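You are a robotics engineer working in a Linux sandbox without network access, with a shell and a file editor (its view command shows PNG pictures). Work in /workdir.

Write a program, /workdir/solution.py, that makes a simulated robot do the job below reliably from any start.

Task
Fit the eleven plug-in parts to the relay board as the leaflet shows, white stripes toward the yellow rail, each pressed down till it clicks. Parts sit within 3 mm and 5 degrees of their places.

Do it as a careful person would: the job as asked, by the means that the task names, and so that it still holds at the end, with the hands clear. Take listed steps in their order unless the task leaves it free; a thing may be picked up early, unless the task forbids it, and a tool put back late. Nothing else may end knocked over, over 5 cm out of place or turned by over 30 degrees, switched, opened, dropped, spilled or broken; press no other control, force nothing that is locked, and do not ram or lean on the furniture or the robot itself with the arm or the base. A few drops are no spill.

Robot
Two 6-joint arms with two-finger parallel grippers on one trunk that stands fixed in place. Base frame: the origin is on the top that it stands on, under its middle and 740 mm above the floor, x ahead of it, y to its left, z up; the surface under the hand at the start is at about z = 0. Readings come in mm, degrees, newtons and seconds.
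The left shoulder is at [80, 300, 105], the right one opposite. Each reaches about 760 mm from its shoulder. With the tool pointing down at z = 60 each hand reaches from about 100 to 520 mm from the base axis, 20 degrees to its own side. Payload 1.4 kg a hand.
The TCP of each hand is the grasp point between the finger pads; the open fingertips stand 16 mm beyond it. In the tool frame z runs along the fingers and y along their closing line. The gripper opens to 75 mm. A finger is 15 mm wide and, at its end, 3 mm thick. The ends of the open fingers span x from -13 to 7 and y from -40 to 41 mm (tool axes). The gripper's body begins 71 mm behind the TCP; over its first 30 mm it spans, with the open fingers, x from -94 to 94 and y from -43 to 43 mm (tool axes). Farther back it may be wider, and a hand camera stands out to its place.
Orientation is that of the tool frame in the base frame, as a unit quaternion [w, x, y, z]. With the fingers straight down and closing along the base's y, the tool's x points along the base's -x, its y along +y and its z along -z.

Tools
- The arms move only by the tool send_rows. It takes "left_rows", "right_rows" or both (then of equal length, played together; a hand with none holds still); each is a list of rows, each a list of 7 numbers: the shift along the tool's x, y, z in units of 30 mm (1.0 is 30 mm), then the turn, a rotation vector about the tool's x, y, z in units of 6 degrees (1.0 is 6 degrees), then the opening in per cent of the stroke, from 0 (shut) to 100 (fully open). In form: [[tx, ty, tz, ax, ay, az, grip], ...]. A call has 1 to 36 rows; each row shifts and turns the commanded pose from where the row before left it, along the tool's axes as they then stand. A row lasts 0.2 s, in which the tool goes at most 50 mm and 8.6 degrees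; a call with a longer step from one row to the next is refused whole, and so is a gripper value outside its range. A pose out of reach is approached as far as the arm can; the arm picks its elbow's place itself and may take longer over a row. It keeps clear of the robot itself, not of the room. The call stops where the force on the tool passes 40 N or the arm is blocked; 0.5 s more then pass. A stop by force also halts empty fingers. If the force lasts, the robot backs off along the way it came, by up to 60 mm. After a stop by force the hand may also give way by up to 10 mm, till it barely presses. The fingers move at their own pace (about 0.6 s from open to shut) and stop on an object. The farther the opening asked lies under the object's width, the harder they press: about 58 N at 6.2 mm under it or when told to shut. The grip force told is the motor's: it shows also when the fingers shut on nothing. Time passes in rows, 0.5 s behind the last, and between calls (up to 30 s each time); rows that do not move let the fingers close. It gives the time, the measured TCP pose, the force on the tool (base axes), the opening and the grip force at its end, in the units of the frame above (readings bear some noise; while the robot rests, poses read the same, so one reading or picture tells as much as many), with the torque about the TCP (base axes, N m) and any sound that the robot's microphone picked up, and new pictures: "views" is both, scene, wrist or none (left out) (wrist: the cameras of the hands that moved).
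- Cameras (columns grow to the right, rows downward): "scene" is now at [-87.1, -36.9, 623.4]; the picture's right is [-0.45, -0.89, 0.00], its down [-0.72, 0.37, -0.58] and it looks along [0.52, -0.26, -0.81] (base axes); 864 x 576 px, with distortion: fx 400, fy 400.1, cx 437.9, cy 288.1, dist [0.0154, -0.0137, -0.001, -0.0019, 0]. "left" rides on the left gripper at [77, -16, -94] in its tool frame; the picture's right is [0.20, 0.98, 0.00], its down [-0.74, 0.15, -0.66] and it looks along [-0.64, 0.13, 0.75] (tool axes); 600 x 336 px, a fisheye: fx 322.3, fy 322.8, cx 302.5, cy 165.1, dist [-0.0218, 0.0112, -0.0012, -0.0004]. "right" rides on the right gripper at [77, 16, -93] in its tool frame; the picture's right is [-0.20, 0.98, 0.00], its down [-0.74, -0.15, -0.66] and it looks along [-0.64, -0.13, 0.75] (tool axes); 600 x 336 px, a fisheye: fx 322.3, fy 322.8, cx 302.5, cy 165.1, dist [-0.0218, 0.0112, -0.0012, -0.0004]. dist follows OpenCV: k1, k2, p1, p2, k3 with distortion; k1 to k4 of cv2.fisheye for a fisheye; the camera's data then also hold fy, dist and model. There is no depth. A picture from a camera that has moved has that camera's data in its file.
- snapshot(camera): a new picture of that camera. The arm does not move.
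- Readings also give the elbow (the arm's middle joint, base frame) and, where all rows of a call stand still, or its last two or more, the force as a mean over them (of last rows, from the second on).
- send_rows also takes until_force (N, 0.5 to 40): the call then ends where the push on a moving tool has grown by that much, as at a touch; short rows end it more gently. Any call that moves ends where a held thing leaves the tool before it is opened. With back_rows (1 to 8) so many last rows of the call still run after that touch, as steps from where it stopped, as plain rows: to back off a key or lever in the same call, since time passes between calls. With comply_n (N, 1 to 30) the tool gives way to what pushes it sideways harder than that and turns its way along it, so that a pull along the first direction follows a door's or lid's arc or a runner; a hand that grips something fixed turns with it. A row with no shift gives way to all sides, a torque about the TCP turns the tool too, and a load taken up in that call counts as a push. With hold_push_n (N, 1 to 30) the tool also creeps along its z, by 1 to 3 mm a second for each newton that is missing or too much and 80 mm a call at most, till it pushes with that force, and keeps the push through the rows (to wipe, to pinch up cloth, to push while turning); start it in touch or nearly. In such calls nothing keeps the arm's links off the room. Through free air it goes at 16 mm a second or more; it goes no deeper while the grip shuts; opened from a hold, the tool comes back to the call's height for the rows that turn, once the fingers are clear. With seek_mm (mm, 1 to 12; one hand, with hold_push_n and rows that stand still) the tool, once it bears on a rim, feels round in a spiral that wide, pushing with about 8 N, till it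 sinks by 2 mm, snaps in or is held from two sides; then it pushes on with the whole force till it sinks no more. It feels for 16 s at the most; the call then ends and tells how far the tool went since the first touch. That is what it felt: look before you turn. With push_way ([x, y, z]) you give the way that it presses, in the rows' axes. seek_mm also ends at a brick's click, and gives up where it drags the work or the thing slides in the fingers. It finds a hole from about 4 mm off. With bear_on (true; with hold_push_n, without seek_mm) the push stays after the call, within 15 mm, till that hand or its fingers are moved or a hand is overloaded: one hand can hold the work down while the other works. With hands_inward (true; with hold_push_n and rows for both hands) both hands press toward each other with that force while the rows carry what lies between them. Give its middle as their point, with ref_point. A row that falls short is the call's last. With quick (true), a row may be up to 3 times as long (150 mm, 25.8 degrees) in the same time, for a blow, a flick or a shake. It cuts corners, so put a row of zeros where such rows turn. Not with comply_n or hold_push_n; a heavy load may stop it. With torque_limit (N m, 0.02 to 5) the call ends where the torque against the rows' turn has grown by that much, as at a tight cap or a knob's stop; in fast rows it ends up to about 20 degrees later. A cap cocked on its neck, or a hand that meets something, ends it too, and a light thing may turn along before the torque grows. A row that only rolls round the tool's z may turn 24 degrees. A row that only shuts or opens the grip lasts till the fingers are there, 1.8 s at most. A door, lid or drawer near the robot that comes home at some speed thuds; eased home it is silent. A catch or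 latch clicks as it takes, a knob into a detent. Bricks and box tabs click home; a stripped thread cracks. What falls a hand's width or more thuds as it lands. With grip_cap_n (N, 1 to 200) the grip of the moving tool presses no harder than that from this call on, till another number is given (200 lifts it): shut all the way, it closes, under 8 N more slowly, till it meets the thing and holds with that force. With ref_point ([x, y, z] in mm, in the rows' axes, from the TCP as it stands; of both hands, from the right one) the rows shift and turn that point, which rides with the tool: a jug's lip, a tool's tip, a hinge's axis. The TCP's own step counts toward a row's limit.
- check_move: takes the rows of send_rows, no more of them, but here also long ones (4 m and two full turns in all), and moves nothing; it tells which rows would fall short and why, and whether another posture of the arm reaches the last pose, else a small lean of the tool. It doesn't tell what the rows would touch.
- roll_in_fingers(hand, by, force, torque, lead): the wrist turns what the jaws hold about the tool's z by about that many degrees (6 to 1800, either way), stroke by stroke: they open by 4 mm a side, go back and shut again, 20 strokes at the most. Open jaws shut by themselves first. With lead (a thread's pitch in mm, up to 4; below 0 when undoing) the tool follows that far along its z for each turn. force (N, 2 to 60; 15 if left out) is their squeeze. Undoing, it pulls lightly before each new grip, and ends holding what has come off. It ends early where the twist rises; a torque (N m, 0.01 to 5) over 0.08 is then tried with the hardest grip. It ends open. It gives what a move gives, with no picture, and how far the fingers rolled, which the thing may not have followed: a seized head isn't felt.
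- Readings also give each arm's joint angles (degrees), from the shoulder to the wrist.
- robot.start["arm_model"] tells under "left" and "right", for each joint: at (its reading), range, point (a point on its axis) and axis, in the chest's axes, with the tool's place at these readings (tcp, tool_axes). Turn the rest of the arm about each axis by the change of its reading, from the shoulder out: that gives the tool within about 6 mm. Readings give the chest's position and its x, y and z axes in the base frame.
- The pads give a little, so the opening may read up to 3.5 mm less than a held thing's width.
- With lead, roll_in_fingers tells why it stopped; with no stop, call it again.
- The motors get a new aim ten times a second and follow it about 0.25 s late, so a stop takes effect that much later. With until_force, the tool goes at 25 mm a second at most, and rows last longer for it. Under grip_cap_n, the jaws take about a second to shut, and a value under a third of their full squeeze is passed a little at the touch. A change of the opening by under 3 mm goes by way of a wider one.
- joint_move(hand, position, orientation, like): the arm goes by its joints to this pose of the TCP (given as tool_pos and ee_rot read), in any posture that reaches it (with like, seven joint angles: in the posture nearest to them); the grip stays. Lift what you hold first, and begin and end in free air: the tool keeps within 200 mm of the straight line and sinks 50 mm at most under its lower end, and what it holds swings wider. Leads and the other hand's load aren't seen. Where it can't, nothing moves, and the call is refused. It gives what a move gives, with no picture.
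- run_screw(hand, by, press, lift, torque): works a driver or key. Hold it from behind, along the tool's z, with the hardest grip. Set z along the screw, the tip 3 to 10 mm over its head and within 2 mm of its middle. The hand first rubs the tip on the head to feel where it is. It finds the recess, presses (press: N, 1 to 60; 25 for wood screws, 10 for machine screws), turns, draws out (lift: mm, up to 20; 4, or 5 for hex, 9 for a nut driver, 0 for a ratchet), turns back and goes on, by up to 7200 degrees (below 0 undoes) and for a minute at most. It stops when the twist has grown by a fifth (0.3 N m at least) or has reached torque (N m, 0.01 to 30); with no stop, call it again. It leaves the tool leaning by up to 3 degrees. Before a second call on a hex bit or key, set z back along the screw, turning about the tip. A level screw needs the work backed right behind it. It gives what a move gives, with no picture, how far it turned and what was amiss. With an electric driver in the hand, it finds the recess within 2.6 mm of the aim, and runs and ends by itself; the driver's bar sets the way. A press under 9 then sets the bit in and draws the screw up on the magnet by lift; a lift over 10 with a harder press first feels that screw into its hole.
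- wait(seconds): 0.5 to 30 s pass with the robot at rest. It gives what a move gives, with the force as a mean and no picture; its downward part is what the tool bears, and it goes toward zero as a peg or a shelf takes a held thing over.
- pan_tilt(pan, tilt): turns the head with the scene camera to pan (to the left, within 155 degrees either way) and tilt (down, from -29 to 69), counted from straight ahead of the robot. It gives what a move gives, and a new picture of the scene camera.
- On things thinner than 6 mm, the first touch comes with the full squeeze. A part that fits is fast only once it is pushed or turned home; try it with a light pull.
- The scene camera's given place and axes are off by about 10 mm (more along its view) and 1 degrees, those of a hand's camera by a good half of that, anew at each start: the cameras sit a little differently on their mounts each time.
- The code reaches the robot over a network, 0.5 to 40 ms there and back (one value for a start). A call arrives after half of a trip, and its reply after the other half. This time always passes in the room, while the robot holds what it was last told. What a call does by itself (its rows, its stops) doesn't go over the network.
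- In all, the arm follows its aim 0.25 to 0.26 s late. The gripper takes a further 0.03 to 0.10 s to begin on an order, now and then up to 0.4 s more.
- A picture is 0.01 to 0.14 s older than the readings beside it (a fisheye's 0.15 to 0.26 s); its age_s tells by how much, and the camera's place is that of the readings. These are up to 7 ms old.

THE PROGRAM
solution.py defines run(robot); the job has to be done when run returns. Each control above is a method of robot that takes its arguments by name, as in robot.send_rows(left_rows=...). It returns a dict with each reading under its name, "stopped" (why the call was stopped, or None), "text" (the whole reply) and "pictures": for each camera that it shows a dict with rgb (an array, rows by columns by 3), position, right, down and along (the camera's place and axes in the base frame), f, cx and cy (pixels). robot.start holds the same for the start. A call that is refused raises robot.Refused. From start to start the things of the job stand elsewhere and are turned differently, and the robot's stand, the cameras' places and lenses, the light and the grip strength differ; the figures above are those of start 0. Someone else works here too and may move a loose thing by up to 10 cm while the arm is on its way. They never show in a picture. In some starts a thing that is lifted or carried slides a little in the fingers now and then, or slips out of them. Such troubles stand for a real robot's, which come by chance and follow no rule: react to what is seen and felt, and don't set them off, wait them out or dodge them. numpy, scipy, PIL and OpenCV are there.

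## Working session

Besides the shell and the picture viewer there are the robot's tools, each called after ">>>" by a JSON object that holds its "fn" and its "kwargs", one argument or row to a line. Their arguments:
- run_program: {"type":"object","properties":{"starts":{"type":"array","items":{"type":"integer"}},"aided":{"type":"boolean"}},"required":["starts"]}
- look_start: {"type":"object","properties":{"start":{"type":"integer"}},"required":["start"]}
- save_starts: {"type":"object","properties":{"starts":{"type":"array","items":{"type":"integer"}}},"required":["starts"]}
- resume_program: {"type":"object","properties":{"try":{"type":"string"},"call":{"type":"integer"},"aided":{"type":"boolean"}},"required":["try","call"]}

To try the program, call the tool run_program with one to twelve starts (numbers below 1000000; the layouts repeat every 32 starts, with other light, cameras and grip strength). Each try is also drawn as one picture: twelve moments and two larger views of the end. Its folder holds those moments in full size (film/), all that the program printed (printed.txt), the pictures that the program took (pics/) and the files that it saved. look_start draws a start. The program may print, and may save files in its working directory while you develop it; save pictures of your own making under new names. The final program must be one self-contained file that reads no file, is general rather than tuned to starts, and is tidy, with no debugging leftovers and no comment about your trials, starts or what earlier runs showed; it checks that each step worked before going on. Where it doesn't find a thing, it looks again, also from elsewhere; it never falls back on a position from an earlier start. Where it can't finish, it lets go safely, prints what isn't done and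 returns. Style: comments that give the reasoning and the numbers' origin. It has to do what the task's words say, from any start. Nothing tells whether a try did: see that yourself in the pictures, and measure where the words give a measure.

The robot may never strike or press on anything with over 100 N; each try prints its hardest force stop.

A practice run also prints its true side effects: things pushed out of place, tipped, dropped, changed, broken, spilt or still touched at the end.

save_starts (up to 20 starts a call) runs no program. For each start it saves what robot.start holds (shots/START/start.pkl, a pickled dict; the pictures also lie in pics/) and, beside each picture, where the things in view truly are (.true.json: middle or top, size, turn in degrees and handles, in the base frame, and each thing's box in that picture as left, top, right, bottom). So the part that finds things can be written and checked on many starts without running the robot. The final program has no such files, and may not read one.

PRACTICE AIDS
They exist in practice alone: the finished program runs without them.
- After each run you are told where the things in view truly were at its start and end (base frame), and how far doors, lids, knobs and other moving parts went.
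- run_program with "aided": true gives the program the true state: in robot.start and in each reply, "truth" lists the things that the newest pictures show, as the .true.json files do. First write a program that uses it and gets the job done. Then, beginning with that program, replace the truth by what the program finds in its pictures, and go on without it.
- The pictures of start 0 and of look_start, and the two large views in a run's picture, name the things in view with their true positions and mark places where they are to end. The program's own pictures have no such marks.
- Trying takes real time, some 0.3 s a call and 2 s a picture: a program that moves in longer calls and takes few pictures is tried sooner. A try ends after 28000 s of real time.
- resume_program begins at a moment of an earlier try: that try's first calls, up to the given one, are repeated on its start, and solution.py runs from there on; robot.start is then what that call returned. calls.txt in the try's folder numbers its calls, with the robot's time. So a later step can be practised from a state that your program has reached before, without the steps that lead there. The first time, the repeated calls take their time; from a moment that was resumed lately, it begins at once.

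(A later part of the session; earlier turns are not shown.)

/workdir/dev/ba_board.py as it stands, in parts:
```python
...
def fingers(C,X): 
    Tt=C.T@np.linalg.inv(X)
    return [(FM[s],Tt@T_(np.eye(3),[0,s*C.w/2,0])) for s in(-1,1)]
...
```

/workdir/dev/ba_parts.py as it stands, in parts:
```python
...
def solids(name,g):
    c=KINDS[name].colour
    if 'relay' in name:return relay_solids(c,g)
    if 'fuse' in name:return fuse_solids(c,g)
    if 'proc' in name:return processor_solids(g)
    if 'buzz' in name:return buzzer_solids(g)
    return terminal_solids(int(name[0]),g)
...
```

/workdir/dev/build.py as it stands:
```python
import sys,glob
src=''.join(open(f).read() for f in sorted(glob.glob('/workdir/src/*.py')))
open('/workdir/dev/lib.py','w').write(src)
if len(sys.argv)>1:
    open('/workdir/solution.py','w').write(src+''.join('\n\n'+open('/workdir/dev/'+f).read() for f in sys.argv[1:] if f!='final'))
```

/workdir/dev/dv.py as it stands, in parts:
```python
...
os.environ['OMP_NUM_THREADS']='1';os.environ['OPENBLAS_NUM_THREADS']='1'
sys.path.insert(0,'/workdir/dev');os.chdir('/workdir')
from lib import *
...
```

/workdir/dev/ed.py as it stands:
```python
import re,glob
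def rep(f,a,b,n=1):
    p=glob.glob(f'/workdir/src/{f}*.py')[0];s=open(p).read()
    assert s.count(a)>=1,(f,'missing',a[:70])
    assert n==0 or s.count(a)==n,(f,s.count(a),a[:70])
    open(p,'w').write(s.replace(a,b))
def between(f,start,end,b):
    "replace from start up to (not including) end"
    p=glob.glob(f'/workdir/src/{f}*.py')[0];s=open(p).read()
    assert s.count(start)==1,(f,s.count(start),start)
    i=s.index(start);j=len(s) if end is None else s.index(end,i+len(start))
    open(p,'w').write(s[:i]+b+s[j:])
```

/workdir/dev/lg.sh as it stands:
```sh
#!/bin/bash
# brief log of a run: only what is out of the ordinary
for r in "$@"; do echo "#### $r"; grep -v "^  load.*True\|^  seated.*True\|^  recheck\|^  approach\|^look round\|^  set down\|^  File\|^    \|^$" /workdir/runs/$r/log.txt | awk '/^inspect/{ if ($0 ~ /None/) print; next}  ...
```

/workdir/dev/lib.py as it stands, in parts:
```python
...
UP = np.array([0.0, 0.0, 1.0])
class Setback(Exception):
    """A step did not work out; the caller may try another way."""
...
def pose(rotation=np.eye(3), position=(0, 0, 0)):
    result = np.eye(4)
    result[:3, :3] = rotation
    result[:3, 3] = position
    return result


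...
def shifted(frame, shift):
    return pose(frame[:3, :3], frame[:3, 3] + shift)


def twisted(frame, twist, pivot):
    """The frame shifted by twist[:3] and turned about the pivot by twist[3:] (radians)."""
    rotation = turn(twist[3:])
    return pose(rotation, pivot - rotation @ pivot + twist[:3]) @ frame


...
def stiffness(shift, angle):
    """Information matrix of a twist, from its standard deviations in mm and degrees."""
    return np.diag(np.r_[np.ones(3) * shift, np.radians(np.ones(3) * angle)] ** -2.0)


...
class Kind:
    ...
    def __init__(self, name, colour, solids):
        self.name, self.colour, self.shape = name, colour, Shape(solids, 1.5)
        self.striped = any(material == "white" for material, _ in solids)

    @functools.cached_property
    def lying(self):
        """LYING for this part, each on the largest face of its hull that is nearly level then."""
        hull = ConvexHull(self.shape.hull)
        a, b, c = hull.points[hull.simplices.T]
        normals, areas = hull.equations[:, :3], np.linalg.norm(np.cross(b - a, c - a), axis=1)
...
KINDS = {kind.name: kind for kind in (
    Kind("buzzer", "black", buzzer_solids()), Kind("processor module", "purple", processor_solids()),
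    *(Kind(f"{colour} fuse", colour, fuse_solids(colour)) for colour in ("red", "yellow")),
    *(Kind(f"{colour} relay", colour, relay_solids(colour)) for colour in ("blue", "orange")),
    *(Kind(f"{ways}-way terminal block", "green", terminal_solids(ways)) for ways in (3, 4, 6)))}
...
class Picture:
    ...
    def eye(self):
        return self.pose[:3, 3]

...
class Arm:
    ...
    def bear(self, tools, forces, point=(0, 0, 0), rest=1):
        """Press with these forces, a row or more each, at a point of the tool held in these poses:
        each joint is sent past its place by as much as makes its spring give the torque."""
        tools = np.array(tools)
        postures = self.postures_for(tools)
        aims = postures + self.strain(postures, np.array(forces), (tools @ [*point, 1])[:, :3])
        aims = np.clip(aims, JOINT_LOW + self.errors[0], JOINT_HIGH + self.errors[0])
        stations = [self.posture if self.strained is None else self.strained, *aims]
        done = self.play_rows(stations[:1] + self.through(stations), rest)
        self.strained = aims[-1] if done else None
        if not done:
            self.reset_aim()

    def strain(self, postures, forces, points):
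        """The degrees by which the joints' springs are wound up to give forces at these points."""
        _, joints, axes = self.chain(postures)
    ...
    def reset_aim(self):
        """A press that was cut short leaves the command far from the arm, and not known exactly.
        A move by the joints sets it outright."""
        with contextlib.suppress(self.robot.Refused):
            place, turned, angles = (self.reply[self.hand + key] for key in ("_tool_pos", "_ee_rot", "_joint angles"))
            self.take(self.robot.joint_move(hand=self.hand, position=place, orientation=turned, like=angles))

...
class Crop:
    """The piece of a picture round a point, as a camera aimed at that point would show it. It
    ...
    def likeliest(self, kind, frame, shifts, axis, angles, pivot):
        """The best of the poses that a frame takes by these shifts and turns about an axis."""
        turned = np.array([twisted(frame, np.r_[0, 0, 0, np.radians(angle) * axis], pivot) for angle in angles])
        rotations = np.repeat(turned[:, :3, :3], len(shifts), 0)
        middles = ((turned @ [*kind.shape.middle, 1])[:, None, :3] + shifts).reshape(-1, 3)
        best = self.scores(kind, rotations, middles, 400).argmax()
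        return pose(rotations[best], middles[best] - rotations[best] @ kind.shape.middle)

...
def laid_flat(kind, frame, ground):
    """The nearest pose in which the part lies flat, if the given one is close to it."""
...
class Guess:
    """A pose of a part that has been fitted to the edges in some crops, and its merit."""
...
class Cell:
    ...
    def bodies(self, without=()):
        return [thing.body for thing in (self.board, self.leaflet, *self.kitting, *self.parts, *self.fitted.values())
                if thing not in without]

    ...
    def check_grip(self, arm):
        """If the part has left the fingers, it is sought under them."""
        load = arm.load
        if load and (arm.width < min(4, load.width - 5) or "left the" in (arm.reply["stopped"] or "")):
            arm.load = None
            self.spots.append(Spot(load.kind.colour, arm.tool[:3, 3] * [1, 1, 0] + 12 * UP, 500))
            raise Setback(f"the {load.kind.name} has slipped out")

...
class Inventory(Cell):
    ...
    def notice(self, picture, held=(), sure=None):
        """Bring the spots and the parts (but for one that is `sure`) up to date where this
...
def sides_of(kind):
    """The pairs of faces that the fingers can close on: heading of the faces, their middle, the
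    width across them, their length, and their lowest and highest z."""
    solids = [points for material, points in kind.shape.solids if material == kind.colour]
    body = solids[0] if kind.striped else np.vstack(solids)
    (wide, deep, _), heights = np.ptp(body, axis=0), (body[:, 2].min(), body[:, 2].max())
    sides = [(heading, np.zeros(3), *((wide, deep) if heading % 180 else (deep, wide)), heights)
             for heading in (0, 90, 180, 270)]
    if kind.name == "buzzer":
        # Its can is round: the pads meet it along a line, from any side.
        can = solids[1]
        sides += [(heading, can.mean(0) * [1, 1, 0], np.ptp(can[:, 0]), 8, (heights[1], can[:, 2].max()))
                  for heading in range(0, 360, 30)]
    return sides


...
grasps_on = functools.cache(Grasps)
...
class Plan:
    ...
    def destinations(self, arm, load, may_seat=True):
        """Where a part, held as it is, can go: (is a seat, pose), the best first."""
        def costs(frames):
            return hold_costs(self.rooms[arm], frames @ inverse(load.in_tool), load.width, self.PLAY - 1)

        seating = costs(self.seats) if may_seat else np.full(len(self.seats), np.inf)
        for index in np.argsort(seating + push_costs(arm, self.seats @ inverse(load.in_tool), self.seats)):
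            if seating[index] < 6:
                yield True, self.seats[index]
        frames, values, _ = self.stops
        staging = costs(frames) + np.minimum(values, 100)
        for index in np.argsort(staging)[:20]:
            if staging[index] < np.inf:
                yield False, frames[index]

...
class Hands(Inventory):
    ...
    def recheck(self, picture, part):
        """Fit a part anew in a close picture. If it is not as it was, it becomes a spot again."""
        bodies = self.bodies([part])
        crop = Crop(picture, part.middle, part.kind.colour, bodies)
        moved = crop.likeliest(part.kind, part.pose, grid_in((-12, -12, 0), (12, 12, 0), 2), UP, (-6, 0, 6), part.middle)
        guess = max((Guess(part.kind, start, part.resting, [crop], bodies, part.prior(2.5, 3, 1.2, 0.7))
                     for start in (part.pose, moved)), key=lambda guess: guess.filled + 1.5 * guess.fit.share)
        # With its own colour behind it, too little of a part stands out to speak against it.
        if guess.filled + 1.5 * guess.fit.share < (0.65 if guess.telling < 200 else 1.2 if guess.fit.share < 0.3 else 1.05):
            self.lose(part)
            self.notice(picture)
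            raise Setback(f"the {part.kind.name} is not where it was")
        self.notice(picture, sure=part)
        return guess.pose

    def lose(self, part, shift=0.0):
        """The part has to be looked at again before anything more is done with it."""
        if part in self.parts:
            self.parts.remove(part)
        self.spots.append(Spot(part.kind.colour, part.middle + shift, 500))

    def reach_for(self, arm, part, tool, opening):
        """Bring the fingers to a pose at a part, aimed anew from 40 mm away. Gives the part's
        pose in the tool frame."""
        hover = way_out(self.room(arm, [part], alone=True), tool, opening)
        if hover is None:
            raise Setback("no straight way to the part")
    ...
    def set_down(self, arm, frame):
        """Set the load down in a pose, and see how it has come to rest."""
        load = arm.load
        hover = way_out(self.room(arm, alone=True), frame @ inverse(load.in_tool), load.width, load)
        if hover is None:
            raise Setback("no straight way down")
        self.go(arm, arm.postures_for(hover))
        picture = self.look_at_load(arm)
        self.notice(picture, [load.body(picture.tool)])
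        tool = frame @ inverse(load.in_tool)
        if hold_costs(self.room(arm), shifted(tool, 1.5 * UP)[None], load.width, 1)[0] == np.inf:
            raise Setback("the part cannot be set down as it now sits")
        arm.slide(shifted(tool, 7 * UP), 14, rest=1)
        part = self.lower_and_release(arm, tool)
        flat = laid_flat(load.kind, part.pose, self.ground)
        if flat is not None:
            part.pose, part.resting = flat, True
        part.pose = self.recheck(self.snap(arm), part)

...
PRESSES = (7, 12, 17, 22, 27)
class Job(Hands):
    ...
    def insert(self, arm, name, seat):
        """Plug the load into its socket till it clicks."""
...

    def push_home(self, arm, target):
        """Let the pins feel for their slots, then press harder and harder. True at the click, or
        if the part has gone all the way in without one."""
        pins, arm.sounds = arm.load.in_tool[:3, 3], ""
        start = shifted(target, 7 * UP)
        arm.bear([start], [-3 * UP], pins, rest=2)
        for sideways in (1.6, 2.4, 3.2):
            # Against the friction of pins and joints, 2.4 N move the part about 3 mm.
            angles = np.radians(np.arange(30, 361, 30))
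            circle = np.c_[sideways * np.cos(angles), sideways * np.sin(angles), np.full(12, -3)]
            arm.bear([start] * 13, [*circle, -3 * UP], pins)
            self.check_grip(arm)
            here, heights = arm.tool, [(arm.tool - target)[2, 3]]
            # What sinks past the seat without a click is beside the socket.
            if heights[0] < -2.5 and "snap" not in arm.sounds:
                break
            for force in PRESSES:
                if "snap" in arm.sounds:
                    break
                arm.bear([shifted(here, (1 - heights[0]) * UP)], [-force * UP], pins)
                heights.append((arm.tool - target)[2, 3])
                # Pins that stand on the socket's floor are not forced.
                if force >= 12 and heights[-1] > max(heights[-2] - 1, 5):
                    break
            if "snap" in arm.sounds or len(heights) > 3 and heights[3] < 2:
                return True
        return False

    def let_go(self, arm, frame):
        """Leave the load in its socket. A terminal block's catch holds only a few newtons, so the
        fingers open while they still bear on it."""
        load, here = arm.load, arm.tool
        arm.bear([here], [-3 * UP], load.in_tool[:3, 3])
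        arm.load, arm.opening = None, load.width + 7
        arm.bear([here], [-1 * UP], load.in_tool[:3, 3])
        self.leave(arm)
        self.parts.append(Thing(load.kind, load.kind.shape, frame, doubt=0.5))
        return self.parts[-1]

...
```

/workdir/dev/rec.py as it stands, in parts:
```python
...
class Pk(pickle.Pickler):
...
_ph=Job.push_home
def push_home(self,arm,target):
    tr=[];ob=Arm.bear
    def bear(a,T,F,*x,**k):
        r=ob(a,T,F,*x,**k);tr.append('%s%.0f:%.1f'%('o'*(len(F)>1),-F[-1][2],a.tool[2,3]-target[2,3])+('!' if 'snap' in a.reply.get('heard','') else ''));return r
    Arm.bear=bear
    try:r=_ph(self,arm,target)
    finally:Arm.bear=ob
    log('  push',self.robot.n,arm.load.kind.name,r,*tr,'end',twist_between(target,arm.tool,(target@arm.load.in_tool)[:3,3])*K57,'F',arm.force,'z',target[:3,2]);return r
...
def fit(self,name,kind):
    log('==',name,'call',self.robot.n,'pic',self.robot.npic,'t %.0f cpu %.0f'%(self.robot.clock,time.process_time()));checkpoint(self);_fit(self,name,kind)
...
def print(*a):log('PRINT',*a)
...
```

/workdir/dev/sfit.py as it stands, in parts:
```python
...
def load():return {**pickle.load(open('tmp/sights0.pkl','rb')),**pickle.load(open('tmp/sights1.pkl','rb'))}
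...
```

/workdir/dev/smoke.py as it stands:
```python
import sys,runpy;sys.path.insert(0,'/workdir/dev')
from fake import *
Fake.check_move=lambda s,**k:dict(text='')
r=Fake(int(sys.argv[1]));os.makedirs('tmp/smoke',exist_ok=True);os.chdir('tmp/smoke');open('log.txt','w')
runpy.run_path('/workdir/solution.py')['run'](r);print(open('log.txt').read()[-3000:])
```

View /workdir/tmp/m.png

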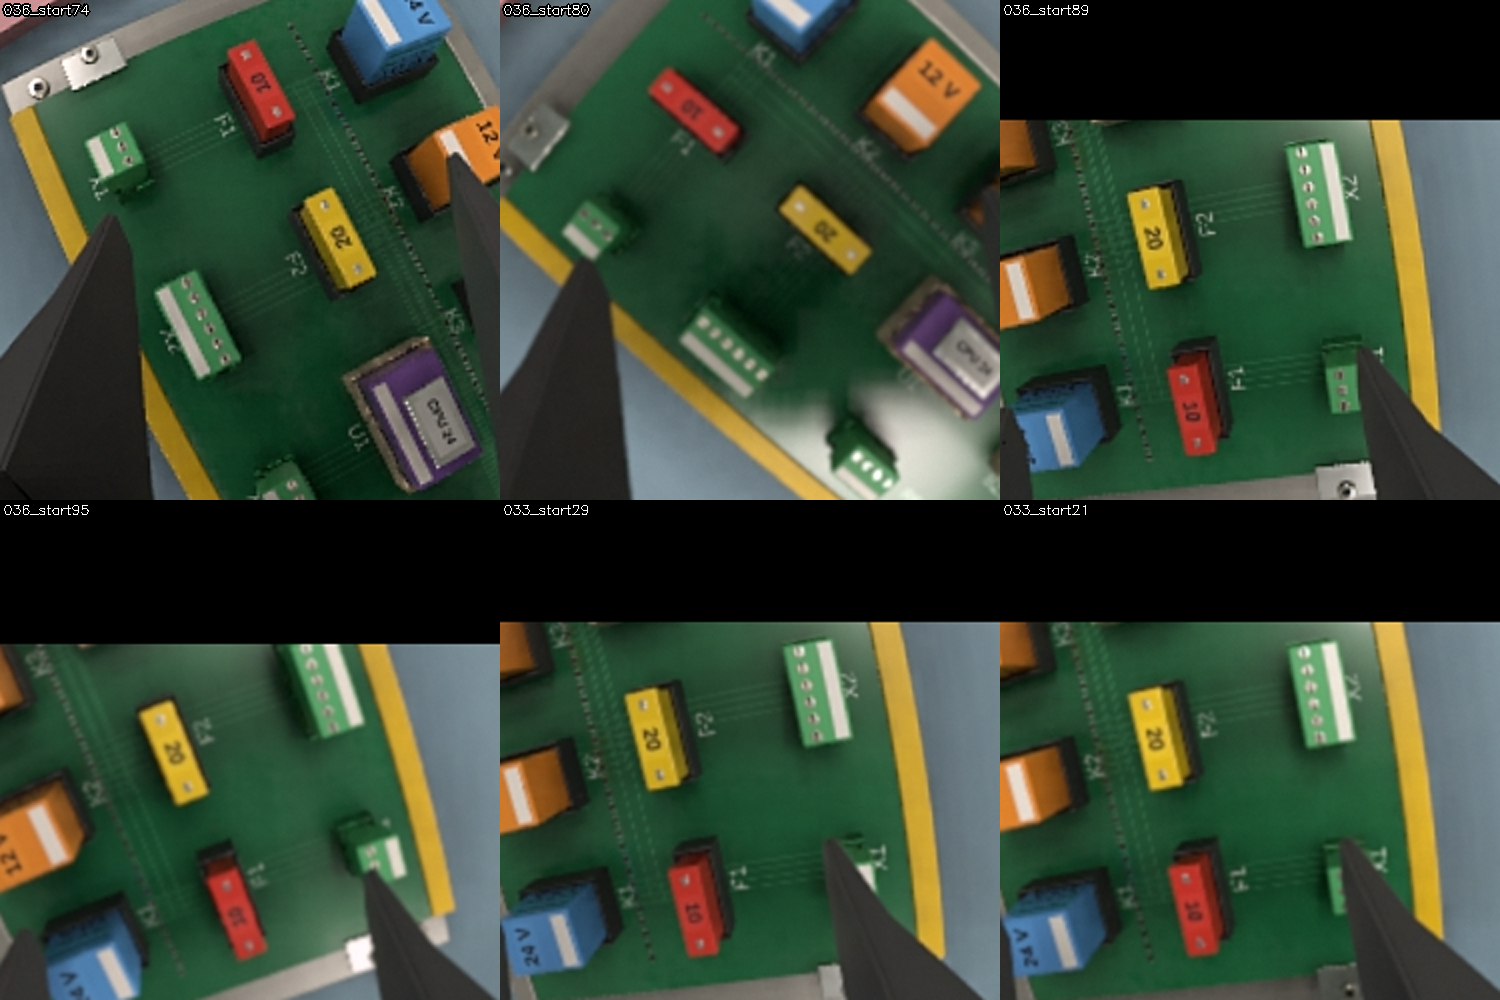

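```bash
cd /workdir; export OMP_NUM_THREADS=1 OPENBLAS_NUM_THREADS=1; cat > tmp/p1.py <<'E'
import sys;sys.path.insert(0,'/workdir/dev')
from ed import *
rep('22','''        self.striped = any(material == "white" for material, _ in solids)
''','''        self.striped = any(material == "white" for material, _ in solids)
        # The box that the fingers close on (a fuse's includes its cap), and the three half turns
        # that leave this box where it is.
        self.bulk = solids[0][1] if self.striped else np.vstack([solids[0][1], solids[1][1]])
        middle = (self.bulk.min(0) + self.bulk.max(0)) / 2
        self.half_turns = [twisted(np.eye(4), np.r_[0, 0, 0, np.pi * axis], middle) for axis in np.eye(3)]
''')
rep('70','''    solids = [points for material, points in kind.shape.solids if material == kind.colour]
    body = solids[0] if kind.striped else np.vstack(solids)
    (wide, deep, _), heights = np.ptp(body, axis=0), (body[:, 2].min(), body[:, 2].max())
''','''    (wide, deep, _), heights = np.ptp(kind.bulk, axis=0), (kind.bulk[:, 2].min(), kind.bulk[:, 2].max())
''')
rep('70','can = solids[1]','can = kind.shape.solids[2][1]')
rep('78','''        self.notice(picture, sure=part)
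        return guess.pose
''','''        self.notice(picture, sure=part)
        # What was hidden before, such as the side on which a fuse has its blades, may show now.
        twin = max((Guess(kind, guess.pose @ half_turn, False, [crop], bodies, stiffness(1.5, 2))
                    for half_turn in kind.half_turns), key=lambda twin: twin.merit)
        if twin.merit > 1.12 * guess.merit and twin.fit.share > guess.fit.share + 0.1:
            self.place_part(part, twin.pose)
            raise Setback(f"the {kind.name} lies another way round than it seemed")
        return guess.pose

    def place_part(self, part, frame):
        """Give a part this pose, or the one next to it in which it lies flat."""
        flat = laid_flat(part.kind, frame, self.ground)
        part.pose, part.resting = (frame, False) if flat is None else (flat, True)
''')
rep('78','''        bodies = self.bodies([part])
        crop = Crop(picture, part.middle, part.kind.colour, bodies)
        moved = crop.likeliest(part.kind, part.pose,''','''        kind, bodies = part.kind, self.bodies([part])
        crop = Crop(picture, part.middle, kind.colour, bodies)
        moved = crop.likeliest(kind, part.pose,''')
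rep('78','Guess(part.kind, start, part.resting','Guess(kind, start, part.resting')
rep('78','raise Setback(f"the {part.kind.name} is not where it was")','raise Setback(f"the {kind.name} is not where it was")')
rep('78','''        flat = laid_flat(load.kind, part.pose, self.ground)
        if flat is not None:
            part.pose, part.resting = flat, True
''','''        self.place_part(part, part.pose)
''')
rep('78','shifted(tool, 1.5 * UP)[None], load.width, 1)','shifted(tool, 3 * UP)[None], load.width, 1)')
rep('74','''        staging = costs(frames) + np.minimum(values, 100)
''','''        # If the fingertips reach the bench first, the part can drop the last 2 mm.
        staging = np.minimum(costs(frames), costs(pose(position=2 * UP) @ frames) + 1) + np.minimum(values, 100)
''')
between('82','    def push_home(self','    def let_go(','''    def push_home(self, arm, target):
        """Let the pins feel for their slots, then press harder and harder. True at the click, or
        if the part has slid all the way in at a light push and does not click."""
        pins, arm.sounds = arm.load.in_tool[:3, 3], ""
        start = shifted(target, 7 * UP)
        arm.bear([start], [-3 * UP], pins, rest=2)
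        for sideways in (1.6, 2.4, 3.2):
            # Against the friction of pins and joints, 2.4 N move the part about 3 mm.
            angles = np.radians(np.arange(30, 361, 30))
            circle = np.c_[sideways * np.cos(angles), sideways * np.sin(angles), np.full(12, -3)]
            arm.bear([start] * 13, [*circle, -3 * UP], pins)
            self.check_grip(arm)
            here, heights = arm.tool, [(arm.tool - target)[2, 3]]
            # What sinks past the seat without a click is beside the socket.
            if heights[0] < -2.5 and "snap" not in arm.sounds:
                break
            for force in PRESSES:
                if "snap" in arm.sounds or arm.strained is None:
                    break
                arm.bear([shifted(here, (1 - heights[0]) * UP)], [-force * UP], pins)
                heights.append((arm.tool - target)[2, 3])
                # Pins that stand on the socket's floor are not forced.
                if force >= 12 and heights[-1] > max(heights[-2] - 1, 5):
                    break
            if "snap" in arm.sounds or len(heights) > 3 and heights[1] < 1:
                return True
            # A press that the robot has cut short may have turned the part in the fingers.
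            if arm.strained is None:
                break
        return False

''')
E
python3 tmp/p1.py; python3 dev/build.py rec.py; python3 - <<'E'
import sys;sys.path.insert(0,'/workdir/dev')
from dv import *
k=KINDS['buzzer'];print([(m,p.shape) for m,p in k.shape.solids]); print(k.half_turns[0])
for k in KINDS.values():print(k.name,len(grasps_on(k).frames))
E
rm -rf tmp/smoke; timeout 100 python3 dev/smoke.py 3 | tail -3
```

```text
[('black', (8, 3)), ('white', (8, 3)), ('black', (40, 3)), ('metal', (8, 3)), ('metal', (8, 3)), ('metal', (8, 3))]
[[ 1.    0.    0.    0.  ]
 [ 0.   -1.   -0.    0.  ]
 [ 0.    0.   -1.   25.35]
 [ 0.    0.    0.    1.  ]]
buzzer 416
processor module 232
red fuse 250
yellow fuse 250
blue relay 272
orange relay 272
3-way terminal block 280
4-way terminal block 282
6-way terminal block 260
PRINT not fitted: BZ1 (buzzer), U1 (processor module), F1 (red fuse), F2 (yellow fuse), K1 (blue relay), K2 (orange relay), K3 (orange relay), K4 (blue relay), X1 (3-way terminal block), X2 (6-way terminal block), X3 (4-way terminal block)
== end cpu 32
```

```bash
cd /workdir; export OMP_NUM_THREADS=1 OPENBLAS_NUM_THREADS=1; cat > tmp/p2.py <<'E'
import sys;sys.path.insert(0,'/workdir/dev')
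from ed import *
rep('82','''                if "snap" in arm.sounds or arm.strained is None:
                    break
                arm.bear([shifted(here, (1 - heights[0]) * UP)], [-force * UP], pins)
''','''                if "snap" in arm.sounds:
                    break
                # A press that the robot cuts short may have turned the part in the fingers.
                if not arm.bear([shifted(here, (1 - heights[0]) * UP)], [-force * UP], pins):
                    return "snap" in arm.sounds
''')
rep('82','''            # A press that the robot has cut short may have turned the part in the fingers.
            if arm.strained is None:
                break
''','')
rep('40','''            self.reset_aim()

''','''            self.reset_aim()
        return done

''')
E
python3 tmp/p2.py; python3 dev/build.py rec.py
```

```text
(no output)
```

>>> {"fn": "run_program", "kwargs": {
  "starts": [54,34,62,59,47],
  "aided": true
}}

```text
start 54: the program ran to its end; ended at 4365 s after 2664 calls; force stops 28, the hardest at 50 N; side effects: none; picture: runs/037_start54/film.png
truly, at the start (base frame, mm): blue relay middle [238.0, -197.0, 19.0], turned 16.0 degrees; orange relay middle [298.0, -273.0, 19.0], turned 115.0 degrees; orange relay middle [123.0, 60.0, 19.0], turned 57.0 degrees; blue relay middle [607.0, -264.0, 19.0], turned 161.0 degrees; red fuse middle [255.0, 62.0, 21.0], turned 46.0 degrees; yellow fuse middle [550.0, -508.0, 5.0], turned 165.0 degrees; processor module middle [746.0, -504.0, 13.0], turned -33.0 degrees; plug-in buzzer middle [221.0, -135.0, 16.0], turned -166.0 degrees; three-way terminal block middle [703.0, -456.0, 13.0], turned 168.0 degrees; six-way terminal block middle [494.0, -474.0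, 13.0], turned 72.0 degrees; four-way terminal block middle [316.0, 180.0, 13.0], turned 139.0 degrees; leaflet middle [587.0, 78.0, 133.0], turned -54.0 degrees; kitting block middle [265.0, 4.0, 6.0], turned -44.0 degrees
truly, at the end (base frame, mm): blue relay middle [529.0, -202.0, 45.0], turned -45.0 degrees; red fuse middle [387.0, -148.0, 77.0], turned 134.0 degrees; processor module middle [470.0, -218.0, 39.0], turned -45.0 degrees; plug-in buzzer middle [510.0, -265.0, 41.0], turned -45.0 degrees; three-way terminal block middle [349.0, -168.0, 39.0], turned -45.0 degrees; six-way terminal block middle [392.0, -211.0, 39.0], turned -45.0 degrees; four-way terminal block middle [437.0, -256.0, 39.0], turned -45.0 degrees

start 34: the program ran to its end; ended at 1249 s after 736 calls; force stops 0; side effects: none; picture: runs/037_start34/film.png
truly, at the start (base frame, mm): blue relay middle [303.0, -233.0, 19.0], turned 157.0 degrees; orange relay middle [330.0, -101.0, 23.0], turned 51.0 degrees; orange relay middle [76.0, -79.0, 19.0], turned 22.0 degrees; blue relay middle [584.0, -141.0, 19.0], turned 21.0 degrees; red fuse middle [413.0, -12.0, 5.0], turned 131.0 degrees; yellow fuse middle [367.0, -391.0, 5.0], turned -170.0 degrees; processor module middle [404.0, -418.0, 13.0], turned 48.0 degrees; plug-in buzzer middle [250.0, 139.0, 16.0], turned -47.0 degrees; three-way terminal block middle [569.0, -351.0, 14.0], turned -19.0 degrees; six-way terminal block middle [766.0, -350.0, 13.0], turned 19.0 degrees; four-way terminal block middle [450.0, -41.0, 13.0], turned -146.0 degrees; kitting block middle [612.0, -457.0, 6.0], turned -25.0 degrees; leaflet middle [599.0, 69.0, 133.0], turned -43.0 degrees; kitting block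 middle [251.0, -4.0, 6.0], turned -45.0 degrees
truly, at the end (base frame, mm): blue relay middle [422.0, -95.0, 45.0], turned -45.0 degrees; orange relay middle [457.0, -131.0, 45.0], turned -45.0 degrees; orange relay middle [493.0, -166.0, 45.0], turned -45.0 degrees; blue relay middle [528.0, -202.0, 45.0], turned -45.0 degrees; red fuse middle [385.0, -132.0, 40.0], turned 135.0 degrees; yellow fuse middle [425.0, -172.0, 40.0], turned -45.0 degrees; processor module middle [470.0, -217.0, 39.0], turned -45.0 degrees; plug-in buzzer middle [510.0, -265.0, 41.0], turned -45.0 degrees; three-way terminal block middle [349.0, -168.0, 39.0], turned -45.0 degrees; six-way terminal block middle [392.0, -211.0, 39.0], turned -45.0 degrees; four-way terminal block middle [437.0, -256.0, 39.0], turned -45.0 degrees

start 62: the program ran to its end; ended at 1177 s after 631 calls; force stops 0; side effects: none; picture: runs/037_start62/film.png
truly, at the start (base frame, mm): blue relay middle [372.0, -1.0, 11.0], turned -134.0 degrees; orange relay middle [264.0, -270.0, 19.0], turned -97.0 degrees; orange relay middle [143.0, -89.0, 19.0], turned 116.0 degrees; blue relay middle [391.0, -333.0, 19.0], turned 146.0 degrees; red fuse middle [338.0, 106.0, 5.0], turned -116.0 degrees; yellow fuse middle [786.0, -386.0, 5.0], turned 120.0 degrees; processor module middle [465.0, -351.0, 13.0], turned 159.0 degrees; plug-in buzzer middle [138.0, 77.0, 16.0], turned 136.0 degrees; three-way terminal block middle [409.0, -483.0, 13.0], turned 88.0 degrees; six-way terminal block middle [600.0, -237.0, 17.0], turned -14.0 degrees; four-way terminal block middle [344.0, 177.0, 13.0], turned 134.0 degrees; kitting block middle [633.0, -385.0, 6.0], turned -45.0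 degrees; leaflet middle [574.0, 5.0, 133.0], turned -43.0 degrees; kitting block middle [251.0, -4.0, 6.0], turned -45.0 degrees
truly, at the end (base frame, mm): blue relay middle [529.0, -202.0, 45.0], turned -45.0 degrees; orange relay middle [457.0, -131.0, 45.0], turned -45.0 degrees; orange relay middle [493.0, -166.0, 45.0], turned -45.0 degrees; blue relay middle [422.0, -95.0, 45.0], turned -45.0 degrees; red fuse middle [385.0, -132.0, 40.0], turned 135.0 degrees; yellow fuse middle [425.0, -172.0, 40.0], turned 135.0 degrees; processor module middle [470.0, -217.0, 39.0], turned -45.0 degrees; plug-in buzzer middle [510.0, -265.0, 41.0], turned -46.0 degrees; three-way terminal block middle [349.0, -168.0, 39.0], turned -45.0 degrees; six-way terminal block middle [392.0, -211.0, 39.0], turned -46.0 degrees; four-way terminal block middle [437.0, -256.0, 39.0], turned -45.0 degrees

start 59: the program ran to its end; ended at 1937 s after 983 calls; force stops 0; side effects: none; picture: runs/037_start59/film.png
truly, at the start (base frame, mm): blue relay middle [419.0, 66.0, 19.0], turned -6.0 degrees; orange relay middle [360.0, 97.0, 19.0], turned -123.0 degrees; orange relay middle [252.0, -152.0, 18.0], turned 50.0 degrees; blue relay middle [780.0, -397.0, 19.0], turned 46.0 degrees; red fuse middle [399.0, -50.0, 5.0], turned -165.0 degrees; yellow fuse middle [571.0, -222.0, 5.0], turned -163.0 degrees; processor module middle [615.0, -293.0, 13.0], turned 44.0 degrees; plug-in buzzer middle [480.0, -108.0, 16.0], turned -40.0 degrees; three-way terminal block middle [426.0, -439.0, 13.0], turned -97.0 degrees; six-way terminal block middle [342.0, -395.0, 13.0], turned 26.0 degrees; four-way terminal block middle [317.0, 29.0, 13.0],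 turned -3.0 degrees; kitting block middle [598.0, -421.0, 6.0], turned -45.0 degrees; leaflet middle [660.0, -97.0, 133.0], turned -46.0 degrees; kitting block middle [216.0, -39.0, 6.0], turned -45.0 degrees
truly, at the end (base frame, mm): blue relay middle [387.0, -131.0, 45.0], turned -45.0 degrees; orange relay middle [457.0, -201.0, 45.0], turned -45.0 degrees; orange relay middle [422.0, -166.0, 45.0], turned -45.0 degrees; blue relay middle [493.0, -237.0, 45.0], turned -45.0 degrees; red fuse middle [350.0, -167.0, 40.0], turned 135.0 degrees; yellow fuse middle [390.0, -207.0, 40.0], turned 135.0 degrees; processor module middle [435.0, -253.0, 39.0], turned -45.0 degrees; plug-in buzzer middle [474.0, -301.0, 41.0], turned -46.0 degrees; three-way terminal block middle [314.0, -204.0, 39.0], turned -45.0 degrees; six-way terminal block middle [356.0, -246.0, 39.0], turned -45.0 degrees; four-way terminal block middle [402.0, -291.0, 39.0], turned -46.0 degrees

start 47: the program ran to its end; ended at 1425 s after 758 calls; force stops 0; side effects: none; picture: runs/037_start47/film.png
truly, at the start (base frame, mm): blue relay middle [350.0, -36.0, 14.0], turned -126.0 degrees; orange relay middle [387.0, -12.0, 12.0], turned 137.0 degrees; orange relay middle [121.0, -199.0, 19.0], turned 100.0 degrees; blue relay middle [379.0, -337.0, 19.0], turned -24.0 degrees; red fuse middle [116.0, 117.0, 5.0], turned 82.0 degrees; yellow fuse middle [752.0, -464.0, 5.0], turned -88.0 degrees; processor module middle [567.0, -294.0, 15.0], turned 169.0 degrees; plug-in buzzer middle [521.0, -107.0, 16.0], turned -97.0 degrees; three-way terminal block middle [668.0, -266.0, 13.0], turned -27.0 degrees; six-way terminal block middle [655.0, -227.0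, 13.0], turned 33.0 degrees; four-way terminal block middle [258.0, -225.0, 13.0], turned -18.0 degrees; kitting block middle [633.0, -385.0, 6.0], turned -45.0 degrees; kitting block middle [252.0, 19.0, 6.0], turned -38.0 degrees; leaflet middle [649.0, 6.0, 133.0], turned -40.0 degrees
truly, at the end (base frame, mm): blue relay middle [422.0, -95.0, 45.0], turned -45.0 degrees; orange relay middle [458.0, -131.0, 45.0], turned -45.0 degrees; orange relay middle [493.0, -166.0, 45.0], turned -45.0 degrees; blue relay middle [529.0, -202.0, 45.0], turned -45.0 degrees; red fuse middle [385.0, -132.0, 40.0], turned 135.0 degrees; yellow fuse middle [425.0, -172.0, 40.0], turned 135.0 degrees; processor module middle [470.0, -217.0, 39.0], turned -45.0 degrees; plug-in buzzer middle [510.0, -265.0, 41.0], turned -44.0 degrees; three-way terminal block middle [349.0, -168.0, 39.0], turned -45.0 degrees; six-way terminal block middle [392.0, -211.0, 39.0], turned -45.0 degrees; four-way terminal block middle [437.0, -256.0, 39.0], turned -45.0 degrees
```

```bash
cd /workdir; dev/lg.sh 037_start54 | cut -c1-170 | head -190
```

```text
#### 037_start54
calibrated right 7 pic 13 [1. 3. 4. 3. 4. 2. 1.] [ 8.5 -7.3 
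BZ1 c36 t93 pr 
U1 c79 t166   dragged 111 right [-62.8 -16.8   0. ] [ 0.
pr 
F1 c148 t307 calibrated left 5 pic 44 [0. 3. 1. 2. 1.] [ 9.8 -9.3 -2.6  0
pr    ! 197 {'stopped': '2 (right hand): the force on the tool passed its limit at 41 N (the readings are'}
  push 198 red fuse False 3:14.3 o3:13.5 7:12.7 12:20.4 end [ 1.9  1.3 20.4  0.9 -2.1  0.2] F [2.8 0.3 1.8] z 
  push 217 red fuse False 3:14.6 o3:15.6 7:12.8 12:12.4 o3:14.8 7:12.9 12:12.4 o3:14.8 7:12.6 12:12.3 end [-1.
   ! 231 {'stopped': '2 (right hand): the force on the tool passed its limit at 41 N (the readings are'}
  push 232 red fuse False 3:13.9 o3:13.8 7:13.0 12:20.7 end [ 1.7  1.7 20.7  1.4 -1.9 -0.1] F [0.6 0.2 2. ] z 
PRINT setback at F1: the red fuse does not go into F1
  aside 240 {} [ 175.9 -106.5   32.7]
pr   push 277 red fuse False 3:16.7 o3:16.4 7:11.7 12:11.2 o3:16.0 7:11.6 12:11.3 o3:16.6 7:11.5 12:11.0 end [-1.
  push 297 red fuse False 3:16.2 o3:15.5 7:12.1 12:11.7 o3:16.9 7:11.9 12:11.5 o3:16.3 7:12.0 12:11.6 end [-1.
  push 317 red fuse False 3:15.9 o3:15.9 7:11.7 12:11.4 o3:16.1 7:11.4 12:11.1 o3:15.5 7:11.2 12:10.9 end [-0.
PRINT setback at F1: the red fuse does not go into F1
  aside 326 {} [ 287.9 -415.6   20.2]
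pr    ! 366 {'stopped': '2 (right hand): the force on the tool passed its limit at 41 N (the readings are'}
  push 367 red fuse False 3:15.0 o3:13.8 7:12.8 12:12.3 o3:13.2 7:12.6 12:20.0 end [ 2.6  0.8 20.   0.9 -2.   
   ! 380 {'stopped': '2 (right hand): the force on the tool passed its limit at 40 N (the readings are'}
  push 381 red fuse False 3:15.8 o3:15.0 7:13.2 12:21.1 end [ 2.5  1.  21.1  2.3 -1.8 -0.5] F [ 0.4 -0.7  0.8]
  push 400 red fuse False 3:15.7 o3:15.3 7:13.2 12:12.8 o3:15.7 7:12.8 12:12.5 o3:16.4 7:13.0 12:12.7 end [-0.
PRINT setback at F1: the red fuse does not go into F1
  aside 409 {} [ 294.6 -408.4   21.6]
pr   push 457 red fuse False 3:15.1 o3:15.2 7:13.1 12:12.7 o3:14.8 7:12.8 12:12.5 o3:14.7 7:12.9 12:12.5 end [ 0.
  push 477 red fuse False 3:14.7 o3:14.4 7:12.3 12:11.9 o3:14.4 7:12.1 12:11.7 o3:15.6 7:11.9 12:11.6 end [ 0.
  push 497 red fuse False 3:17.0 o3:16.4 7:11.6 12:11.1 o3:16.6 7:11.9 12:11.4 o3:16.4 7:11.4 12:10.9 end [-0.
PRINT setback at F1: the red fuse does not go into F1
  aside 507 {} [ 294.2 -408.9   18.1]
pr   push 564 red fuse False 3:16.7 o3:16.0 7:15.6 12:12.5 17:9.8 22:8.9 o3:15.6 7:15.7 12:11.7 17:9.8 22:9.2 o3:
   ! 580 {'stopped': '2 (right hand): the arm was blocked (hand on something outside); the commanded p'}
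  push 581 red fuse False 3:17.5 o3:17.4 7:16.1 12:12.2 17:11.1 22:21.8 end [ 3.9 -2.5 22.6 -5.4 -5.   2.2] F 
  push 604 red fuse False 3:16.3 o3:16.4 7:15.8 12:14.6 17:10.3 22:9.6 o3:16.0 7:15.9 12:15.4 o3:15.7 7:16.0 1
PRINT setback at F1: the red fuse does not go into F1
  aside 614 {} [ 299.6 -407.1   20.3]
pr   push 663 red fuse False 3:14.4 o3:14.1 7:11.1 12:10.7 o3:13.3 7:10.9 12:10.5 o3:13.0 7:11.0 12:10.6 end [-1.
  push 683 red fuse False 3:16.9 o3:16.7 7:11.2 12:10.8 o3:16.6 7:11.4 12:10.9 o3:16.5 7:11.3 12:10.8 end [-1.
  push 703 red fuse False 3:16.3 o3:16.3 7:10.8 12:10.3 o3:16.5 7:10.8 12:10.1 o3:16.2 7:10.7 12:10.3 end [-1.
PRINT setback at F1: the red fuse does not go into F1
  aside 712 {} [ 291.2 -414.7   19. ]
pr   push 758 red fuse False 3:16.7 o3:14.2 7:11.5 12:11.0 o3:14.9 7:11.5 12:10.5 o3:15.5 7:11.5 12:11.0 end [ 0.
  push 778 red fuse False 3:16.0 o3:16.1 7:11.9 12:11.4 o3:16.6 7:11.8 12:11.2 o3:16.4 7:11.5 12:11.1 end [ 0.
  push 798 red fuse False 3:16.0 o3:16.4 7:11.7 12:11.2 o3:16.6 7:11.4 12:11.0 o3:16.2 7:11.3 12:10.8 end [ 0.
PRINT setback at F1: the red fuse does not go into F1
  aside 807 {} [ 289.4 -415.2   20.2]
pr   push 847 red fuse False 3:16.0 o3:14.7 7:11.2 12:10.8 o3:14.7 7:11.1 12:10.3 o3:14.5 7:10.7 12:10.3 end [ 0.
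  push 867 red fuse False 3:16.9 o3:17.0 7:11.6 12:11.1 o3:16.8 7:11.3 12:10.9 o3:16.6 7:11.6 12:11.1 end [-0.
  push 887 red fuse False 3:17.0 o3:16.5 7:11.4 12:10.5 o3:16.3 7:11.4 12:10.7 o3:16.3 7:11.1 12:10.6 end [ 0.
PRINT setback at F1: the red fuse does not go into F1
  aside 896 {} [ 290.2 -410.7   18.7]
pr   push 943 red fuse False 3:15.3 o3:15.0 7:11.1 12:10.6 o3:15.4 7:11.5 12:10.6 o3:15.7 7:11.0 12:10.6 end [ 0.
  push 963 red fuse False 3:15.7 o3:16.3 7:11.7 12:11.3 o3:15.8 7:11.4 12:11.1 o3:15.7 7:11.4 12:11.1 end [ 0.
  push 983 red fuse False 3:15.8 o3:16.7 7:11.2 12:10.8 o3:16.7 7:11.2 12:10.7 o3:16.4 7:11.1 12:10.7 end [-1.
PRINT setback at F1: the red fuse does not go into F1
  aside 992 {} [ 289.9 -411.9   18.4]
pr    ! 1028 {'stopped': '2 (right hand): the force on the tool passed its limit at 41 N (the readings are'}
  push 1029 red fuse False 3:17.5 o3:17.5 7:16.0 12:12.0 17:10.8 22:21.5 end [ 1.8 -3.9 22.  -4.6 -3.2  1.3] F
   ! 1049 {'stopped': '2 (right hand): the force on the tool passed its limit at 42 N (the readings are'}
  push 1050 red fuse False 3:17.9 o3:17.6 7:17.3 12:13.4 17:12.4 o3:17.3 7:16.8 12:14.2 17:12.5 22:11.0 27:22.
   ! 1066 {'stopped': '2 (right hand): the force on the tool passed its limit at 42 N (the readings are'}
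  push 1067 red fuse False 3:17.6 o3:17.7 7:17.1 12:14.1 17:12.7 22:11.3 27:22.5 end [ 0.7 -5.5 23.3 -6.3 -4.3
PRINT setback at F1: the red fuse does not go into F1
  aside 1076 {} [ 291.2 -407.2   21. ]
F2 c1076 t1775   rough 1102 right
  aside 1108 {'topple': False} [ 297.3 -531.9    4.7]
pr 
F1 c1149 t1936 pr   push 1199 red fuse False 3:16.7 o3:15.8 7:13.5 12:10.1 17:9.2 o3:15.5 7:14.5 12:10.0 17:9.4 o3:15.2 7:15.0 1
   ! 1219 {'stopped': '2 (right hand): the arm was blocked; the commanded pose is now the measured one'}
  push 1220 red fuse False 3:17.1 o3:16.9 7:14.7 12:10.7 17:9.9 o3:15.8 7:15.5 12:11.8 17:10.0 22:20.0 end [ 4
   ! 1241 {'stopped': '2 (right hand): the force on the tool passed its limit at 40 N (the readings are'}
  push 1242 red fuse False 3:16.9 o3:16.5 7:15.4 12:12.4 17:9.5 22:8.7 o3:15.3 7:15.1 12:12.9 17:9.7 22:8.6 27
PRINT setback at F1: the red fuse does not go into F1
  aside 1250 {} [ 292.3 -416.4   18.4]
pr    ! 1284 {'stopped': '3 (right hand): the arm was blocked; the commanded pose is now the measured one'}
   ! 1290 {'stopped': '3 (right hand): the arm was blocked (hand on something outside); the commanded p'}
  push 1291 red fuse False 3:26.5 o3:24.6 7:19.7 12:17.3 17:13.3 22:25.2 end [17.6 16.5 26.5  4.5 -7.4  2.5] F
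   ! 1307 {'stopped': '2 (right hand): the force on the tool passed its limit at 46 N (the readings are'}
  push 1308 red fuse False 3:12.6 o3:11.7 7:19.6 end [ 4.3  2.2 20.   2.4 -2.8 -0. ] F [-2.5 -0.9 -1.8] z [ 0.
   ! 1323 {'stopped': '2 (right hand): the force on the tool passed its limit at 42 N (the readings are'}
  push 1324 red fuse False 3:13.5 o3:13.4 7:11.5 12:7.6 17:6.6 22:19.3 end [ 8.2  6.8 20.   3.9 -4.1  0.4] F [
PRINT setback at F1: the red fuse does not go into F1
  aside 1332 {} [ 289.5 -408.6   32.3]
pr    ! 1366 {'stopped': '2 (right hand): the force on the tool passed its limit at 43 N (the readings are'}
  push 1367 red fuse False 3:15.4 o3:14.9 7:12.2 12:19.3 end [ 0.5 -4.1 19.4 -3.2 -2.2  1. ] F [0.2 3.3 0. ] z
  push 1386 red fuse False 3:16.5 o3:15.8 7:11.1 12:10.2 o3:15.4 7:10.5 12:10.1 o3:15.4 7:10.5 12:10.1 end [ 0
  push 1406 red fuse False 3:16.1 o3:15.8 7:10.4 12:10.0 o3:15.6 7:10.9 12:10.0 o3:15.5 7:10.2 12:10.0 end [-0
PRINT setback at F1: the red fuse does not go into F1
  aside 1416 {} [ 287.4 -413.3   13.2]
pr   push 1459 red fuse False 3:15.4 o3:15.4 7:10.7 12:10.2 o3:15.3 7:10.7 12:10.4 o3:15.5 7:10.8 12:9.9 end [ 0.
  push 1479 red fuse False 3:16.4 o3:16.4 7:11.3 12:10.9 o3:16.4 7:11.1 12:10.7 o3:16.6 7:11.0 12:10.5 end [-0
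  push 1499 red fuse False 3:16.6 o3:16.5 7:10.9 12:10.4 o3:16.2 7:10.7 12:10.2 o3:15.9 7:10.7 12:10.3 end [-0
PRINT setback at F1: the red fuse does not go into F1
  aside 1508 {} [ 290.8 -414.7   18.5]
pr    ! 1541 {'stopped': '2 (right hand): the force on the tool passed its limit at 44 N (the readings are'}
  push 1542 red fuse False 3:15.6 o3:15.0 7:23.7 end [-15.2  -1.9  23.7  -0.3   2.7  -0.2] F [2.8 1.9 1.2] z [
   ! 1559 {'stopped': '2 (right hand): the force on the tool passed its limit at 44 N (the readings are'}
  push 1560 red fuse False 3:17.0 o3:17.0 7:16.6 12:25.8 end [-13.2  -0.3  25.6  -0.2   4.7  -0.8] F [-2.3 -0.
   ! 1576 {'stopped': '2 (right hand): the force on the tool passed its limit at 41 N (the readings are'}
  push 1577 red fuse False 3:17.2 o3:17.1 7:21.8 end [-10.2  -0.1  21.7   0.4   2.3  -1.2] F [2.8 1.8 2.9] z [
PRINT setback at F1: the red fuse does not go into F1
  aside 1588 {} [ 289.  -416.5   14.3]
pr   push 1631 red fuse False 3:15.5 o3:14.8 7:11.7 12:8.7 17:7.9 o3:13.8 7:12.3 12:8.5 17:7.9 o3:13.7 7:11.7 12:
  push 1654 red fuse False 3:16.5 o3:16.5 7:13.5 12:10.5 17:9.8 o3:15.3 7:12.5 12:9.9 17:9.4 o3:15.1 7:13.1 12
  push 1676 red fuse False 3:16.8 o3:16.9 7:11.4 12:10.7 o3:15.9 7:12.3 12:10.1 17:9.7 o3:15.4 7:11.9 12:9.4 1
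PRINT setback at F1: the red fuse does not go into F1
  aside 1685 {} [ 295.5 -407.3   18.4]
pr    ! 1720 {'stopped': '2 (right hand): the force on the tool passed its limit at 41 N (the readings are'}
   ! 1727 {'stopped': '2 (right hand): the force on the tool passed its limit at 40 N (the readings are'}
  push 1728 red fuse False 3:24.4 o3:24.2 7:21.6 12:19.1 17:16.4 22:24.8 end [ -6.8 -10.4  25.2  -6.2  -2.3   
   ! 1743 {'stopped': '12 (right hand): the force on the tool passed its limit at 40 N (the readings ar'}
  push 1752 red fuse False 3:15.6 o3:25.1 7:21.8 12:21.2 o3:22.3 7:21.7 12:21.2 o3:22.7 7:21.6 12:20.8 end [ 3
   ! 1768 {'stopped': '2 (right hand): the force on the tool passed its limit at 42 N (the readings are'}
  push 1769 red fuse False 3:14.1 o3:13.9 7:13.1 12:23.4 end [ 2.2 -3.4 23.6 -2.7 -3.   0.8] F [-2.3 -2.1 -1.2
PRINT setback at F1: the red fuse does not go into F1
  aside 1778 {} [ 285.4 -411.1   17.9]
pr    ! 1817 {'stopped': '2 (right hand): the force on the tool passed its limit at 41 N (the readings are'}
  push 1818 red fuse False 3:18.4 o3:18.3 7:14.3 12:23.5 end [ 0.5  0.7 23.8 -2.8 -3.   1.2] F [ 0.3 -0.8 -0.1
   ! 1832 {'stopped': '2 (right hand): the force on the tool passed its limit at 41 N (the readings are'}
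  push 1833 red fuse False 3:20.0 o3:19.9 7:15.9 12:14.2 17:24.2 end [ 1.3  0.4 25.  -6.3 -5.2  1.9] F [-2.2 -
   ! 1848 {'stopped': '2 (right hand): the force on the tool passed its limit at 43 N (the readings are'}
  push 1849 red fuse False 3:18.7 o3:19.3 7:16.8 12:13.5 17:12.5 22:23.3 end [ 2.   1.3 24.1 -5.5 -5.2  2.3] F
PRINT setback at F1: the red fuse does not go into F1
  aside 1859 {} [ 289.5 -412.3   19.9]
pr   push 1908 red fuse False 3:15.3 o3:14.1 7:10.2 12:8.5 17:7.7 o3:13.5 7:9.7 12:8.0 17:7.7 o3:13.6 7:10.9 12:8
  push 1932 red fuse False 3:15.1 o3:14.9 7:14.1 12:9.8 17:8.9 o3:14.6 7:13.3 12:9.8 17:8.2 22:7.8 o3:14.5 7:1
  push 1955 red fuse False 3:15.4 o3:15.2 7:13.1 12:9.5 17:8.6 o3:14.9 7:13.4 12:9.3 17:8.7 o3:14.7 7:13.1 12:
PRINT setback at F1: the red fuse does not go into F1
  aside 1964 {} [ 293.5 -406.3   15.5]
pr   push 2007 red fuse False 3:16.4 o3:15.5 7:10.6 12:10.1 o3:15.5 7:10.3 12:9.7 o3:15.1 7:10.2 12:9.4 end [ 1.4
  push 2030 red fuse False 3:17.4 o3:17.1 7:12.7 12:11.1 17:10.1 o3:16.4 7:12.0 12:10.7 17:9.8 o3:15.8 7:12.6 
  push 2053 red fuse False 3:17.6 o3:17.2 7:12.9 12:11.0 17:10.4 o3:16.3 7:13.0 12:10.5 17:10.3 o3:16.1 7:12.9
PRINT setback at F1: the red fuse does not go into F1
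  aside 2062 {} [ 289.3 -405.9   30.6]
K1 c2062 t3333 pr pr 
K2 c2119 t3423 pr pr 
K3 c2185 t3527 pr 
K4 c2230 t3605   rough 2244 right
  aside 2250 {'topple': False} [ 315.5 -327.1    9.4]
pr pr pr 
X1 c2336 t3814   rough 2348 right
  aside 2354 {'topple': False} [ 326.1 -283.7   11.2]
pr 
X2 c2393 t3921 pr 
X3 c2423 t3962 pr pr 
F1 c2495 t4083 pr    ! 2537 {'stopped': '2 (right hand): the force on the tool passed its limit at 42 N (the readings are'}
   ! 2541 {'stopped': '2 (right hand): the force on the tool passed its limit at 50 N (the readings are'}
  push 2542 red fuse False 3:34.8 o3:34.5 7:42.7 end [24.7 13.3 44.3  6.7 -9.1 -0.2] F [3.9 0.3 1.1] z [ 0.5  
   ! 2546 {'stopped': '2 (right hand): the arm was blocked; the commanded pose is now the measured one'}
   ! 2556 {'stopped': '4 (right hand): the force on the tool passed its limit at 42 N (the readings are'}
   ! 2562 {'stopped': '2 (right hand): the force on the tool passed its limit at 40 N (the readings are'}
  push 2563 red fuse False 3:37.3 o3:35.6 7:30.8 12:29.0 17:25.1 22:37.2 end [20.7 12.1 39.2  6.8 -8.6  0.6] F
   ! 2568 {'stopped': '2 (right hand): the arm was blocked; the commanded pose is now the measured one'}
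   ! 2577 {'stopped': '4 (right hand): the arm was blocked; the commanded pose is now the measured one'}
   ! 2582 {'stopped': '3 (right hand): the force on the tool passed its limit at 40 N (the readings are'}
  push 2583 red fuse False 3:37.6 o3:36.2 7:30.2 12:28.4 17:37.2 end [20.1 11.4 39.1  6.7 -8.5  0.4] F [-1.2 -
   ! 2588 {'stopped': '2 (right hand): the arm was blocked; the commanded pose is now the measured one'}
PRINT setback at F1: the red fuse does not go into F1
  aside 2595 {} [ 290.4 -418.3   24.8]
pr    ! 2634 {'stopped': '2 (right hand): the force on the tool passed its limit at 40 N (the readings are'}
   ! 2637 {'heard': 'pop'}
   ! 2638 {'stopped': '2 (right hand): the force on the tool passed its limit at 40 N (the readings are', 'heard': 'snap'}
  seated 357 red fuse False 0.56/0.00/194 0.56/0.00/194
inspect 363 red [ 400.4 -134.    39.8] -> None
PRINT all eleven parts are fitted
end c604 t 
```

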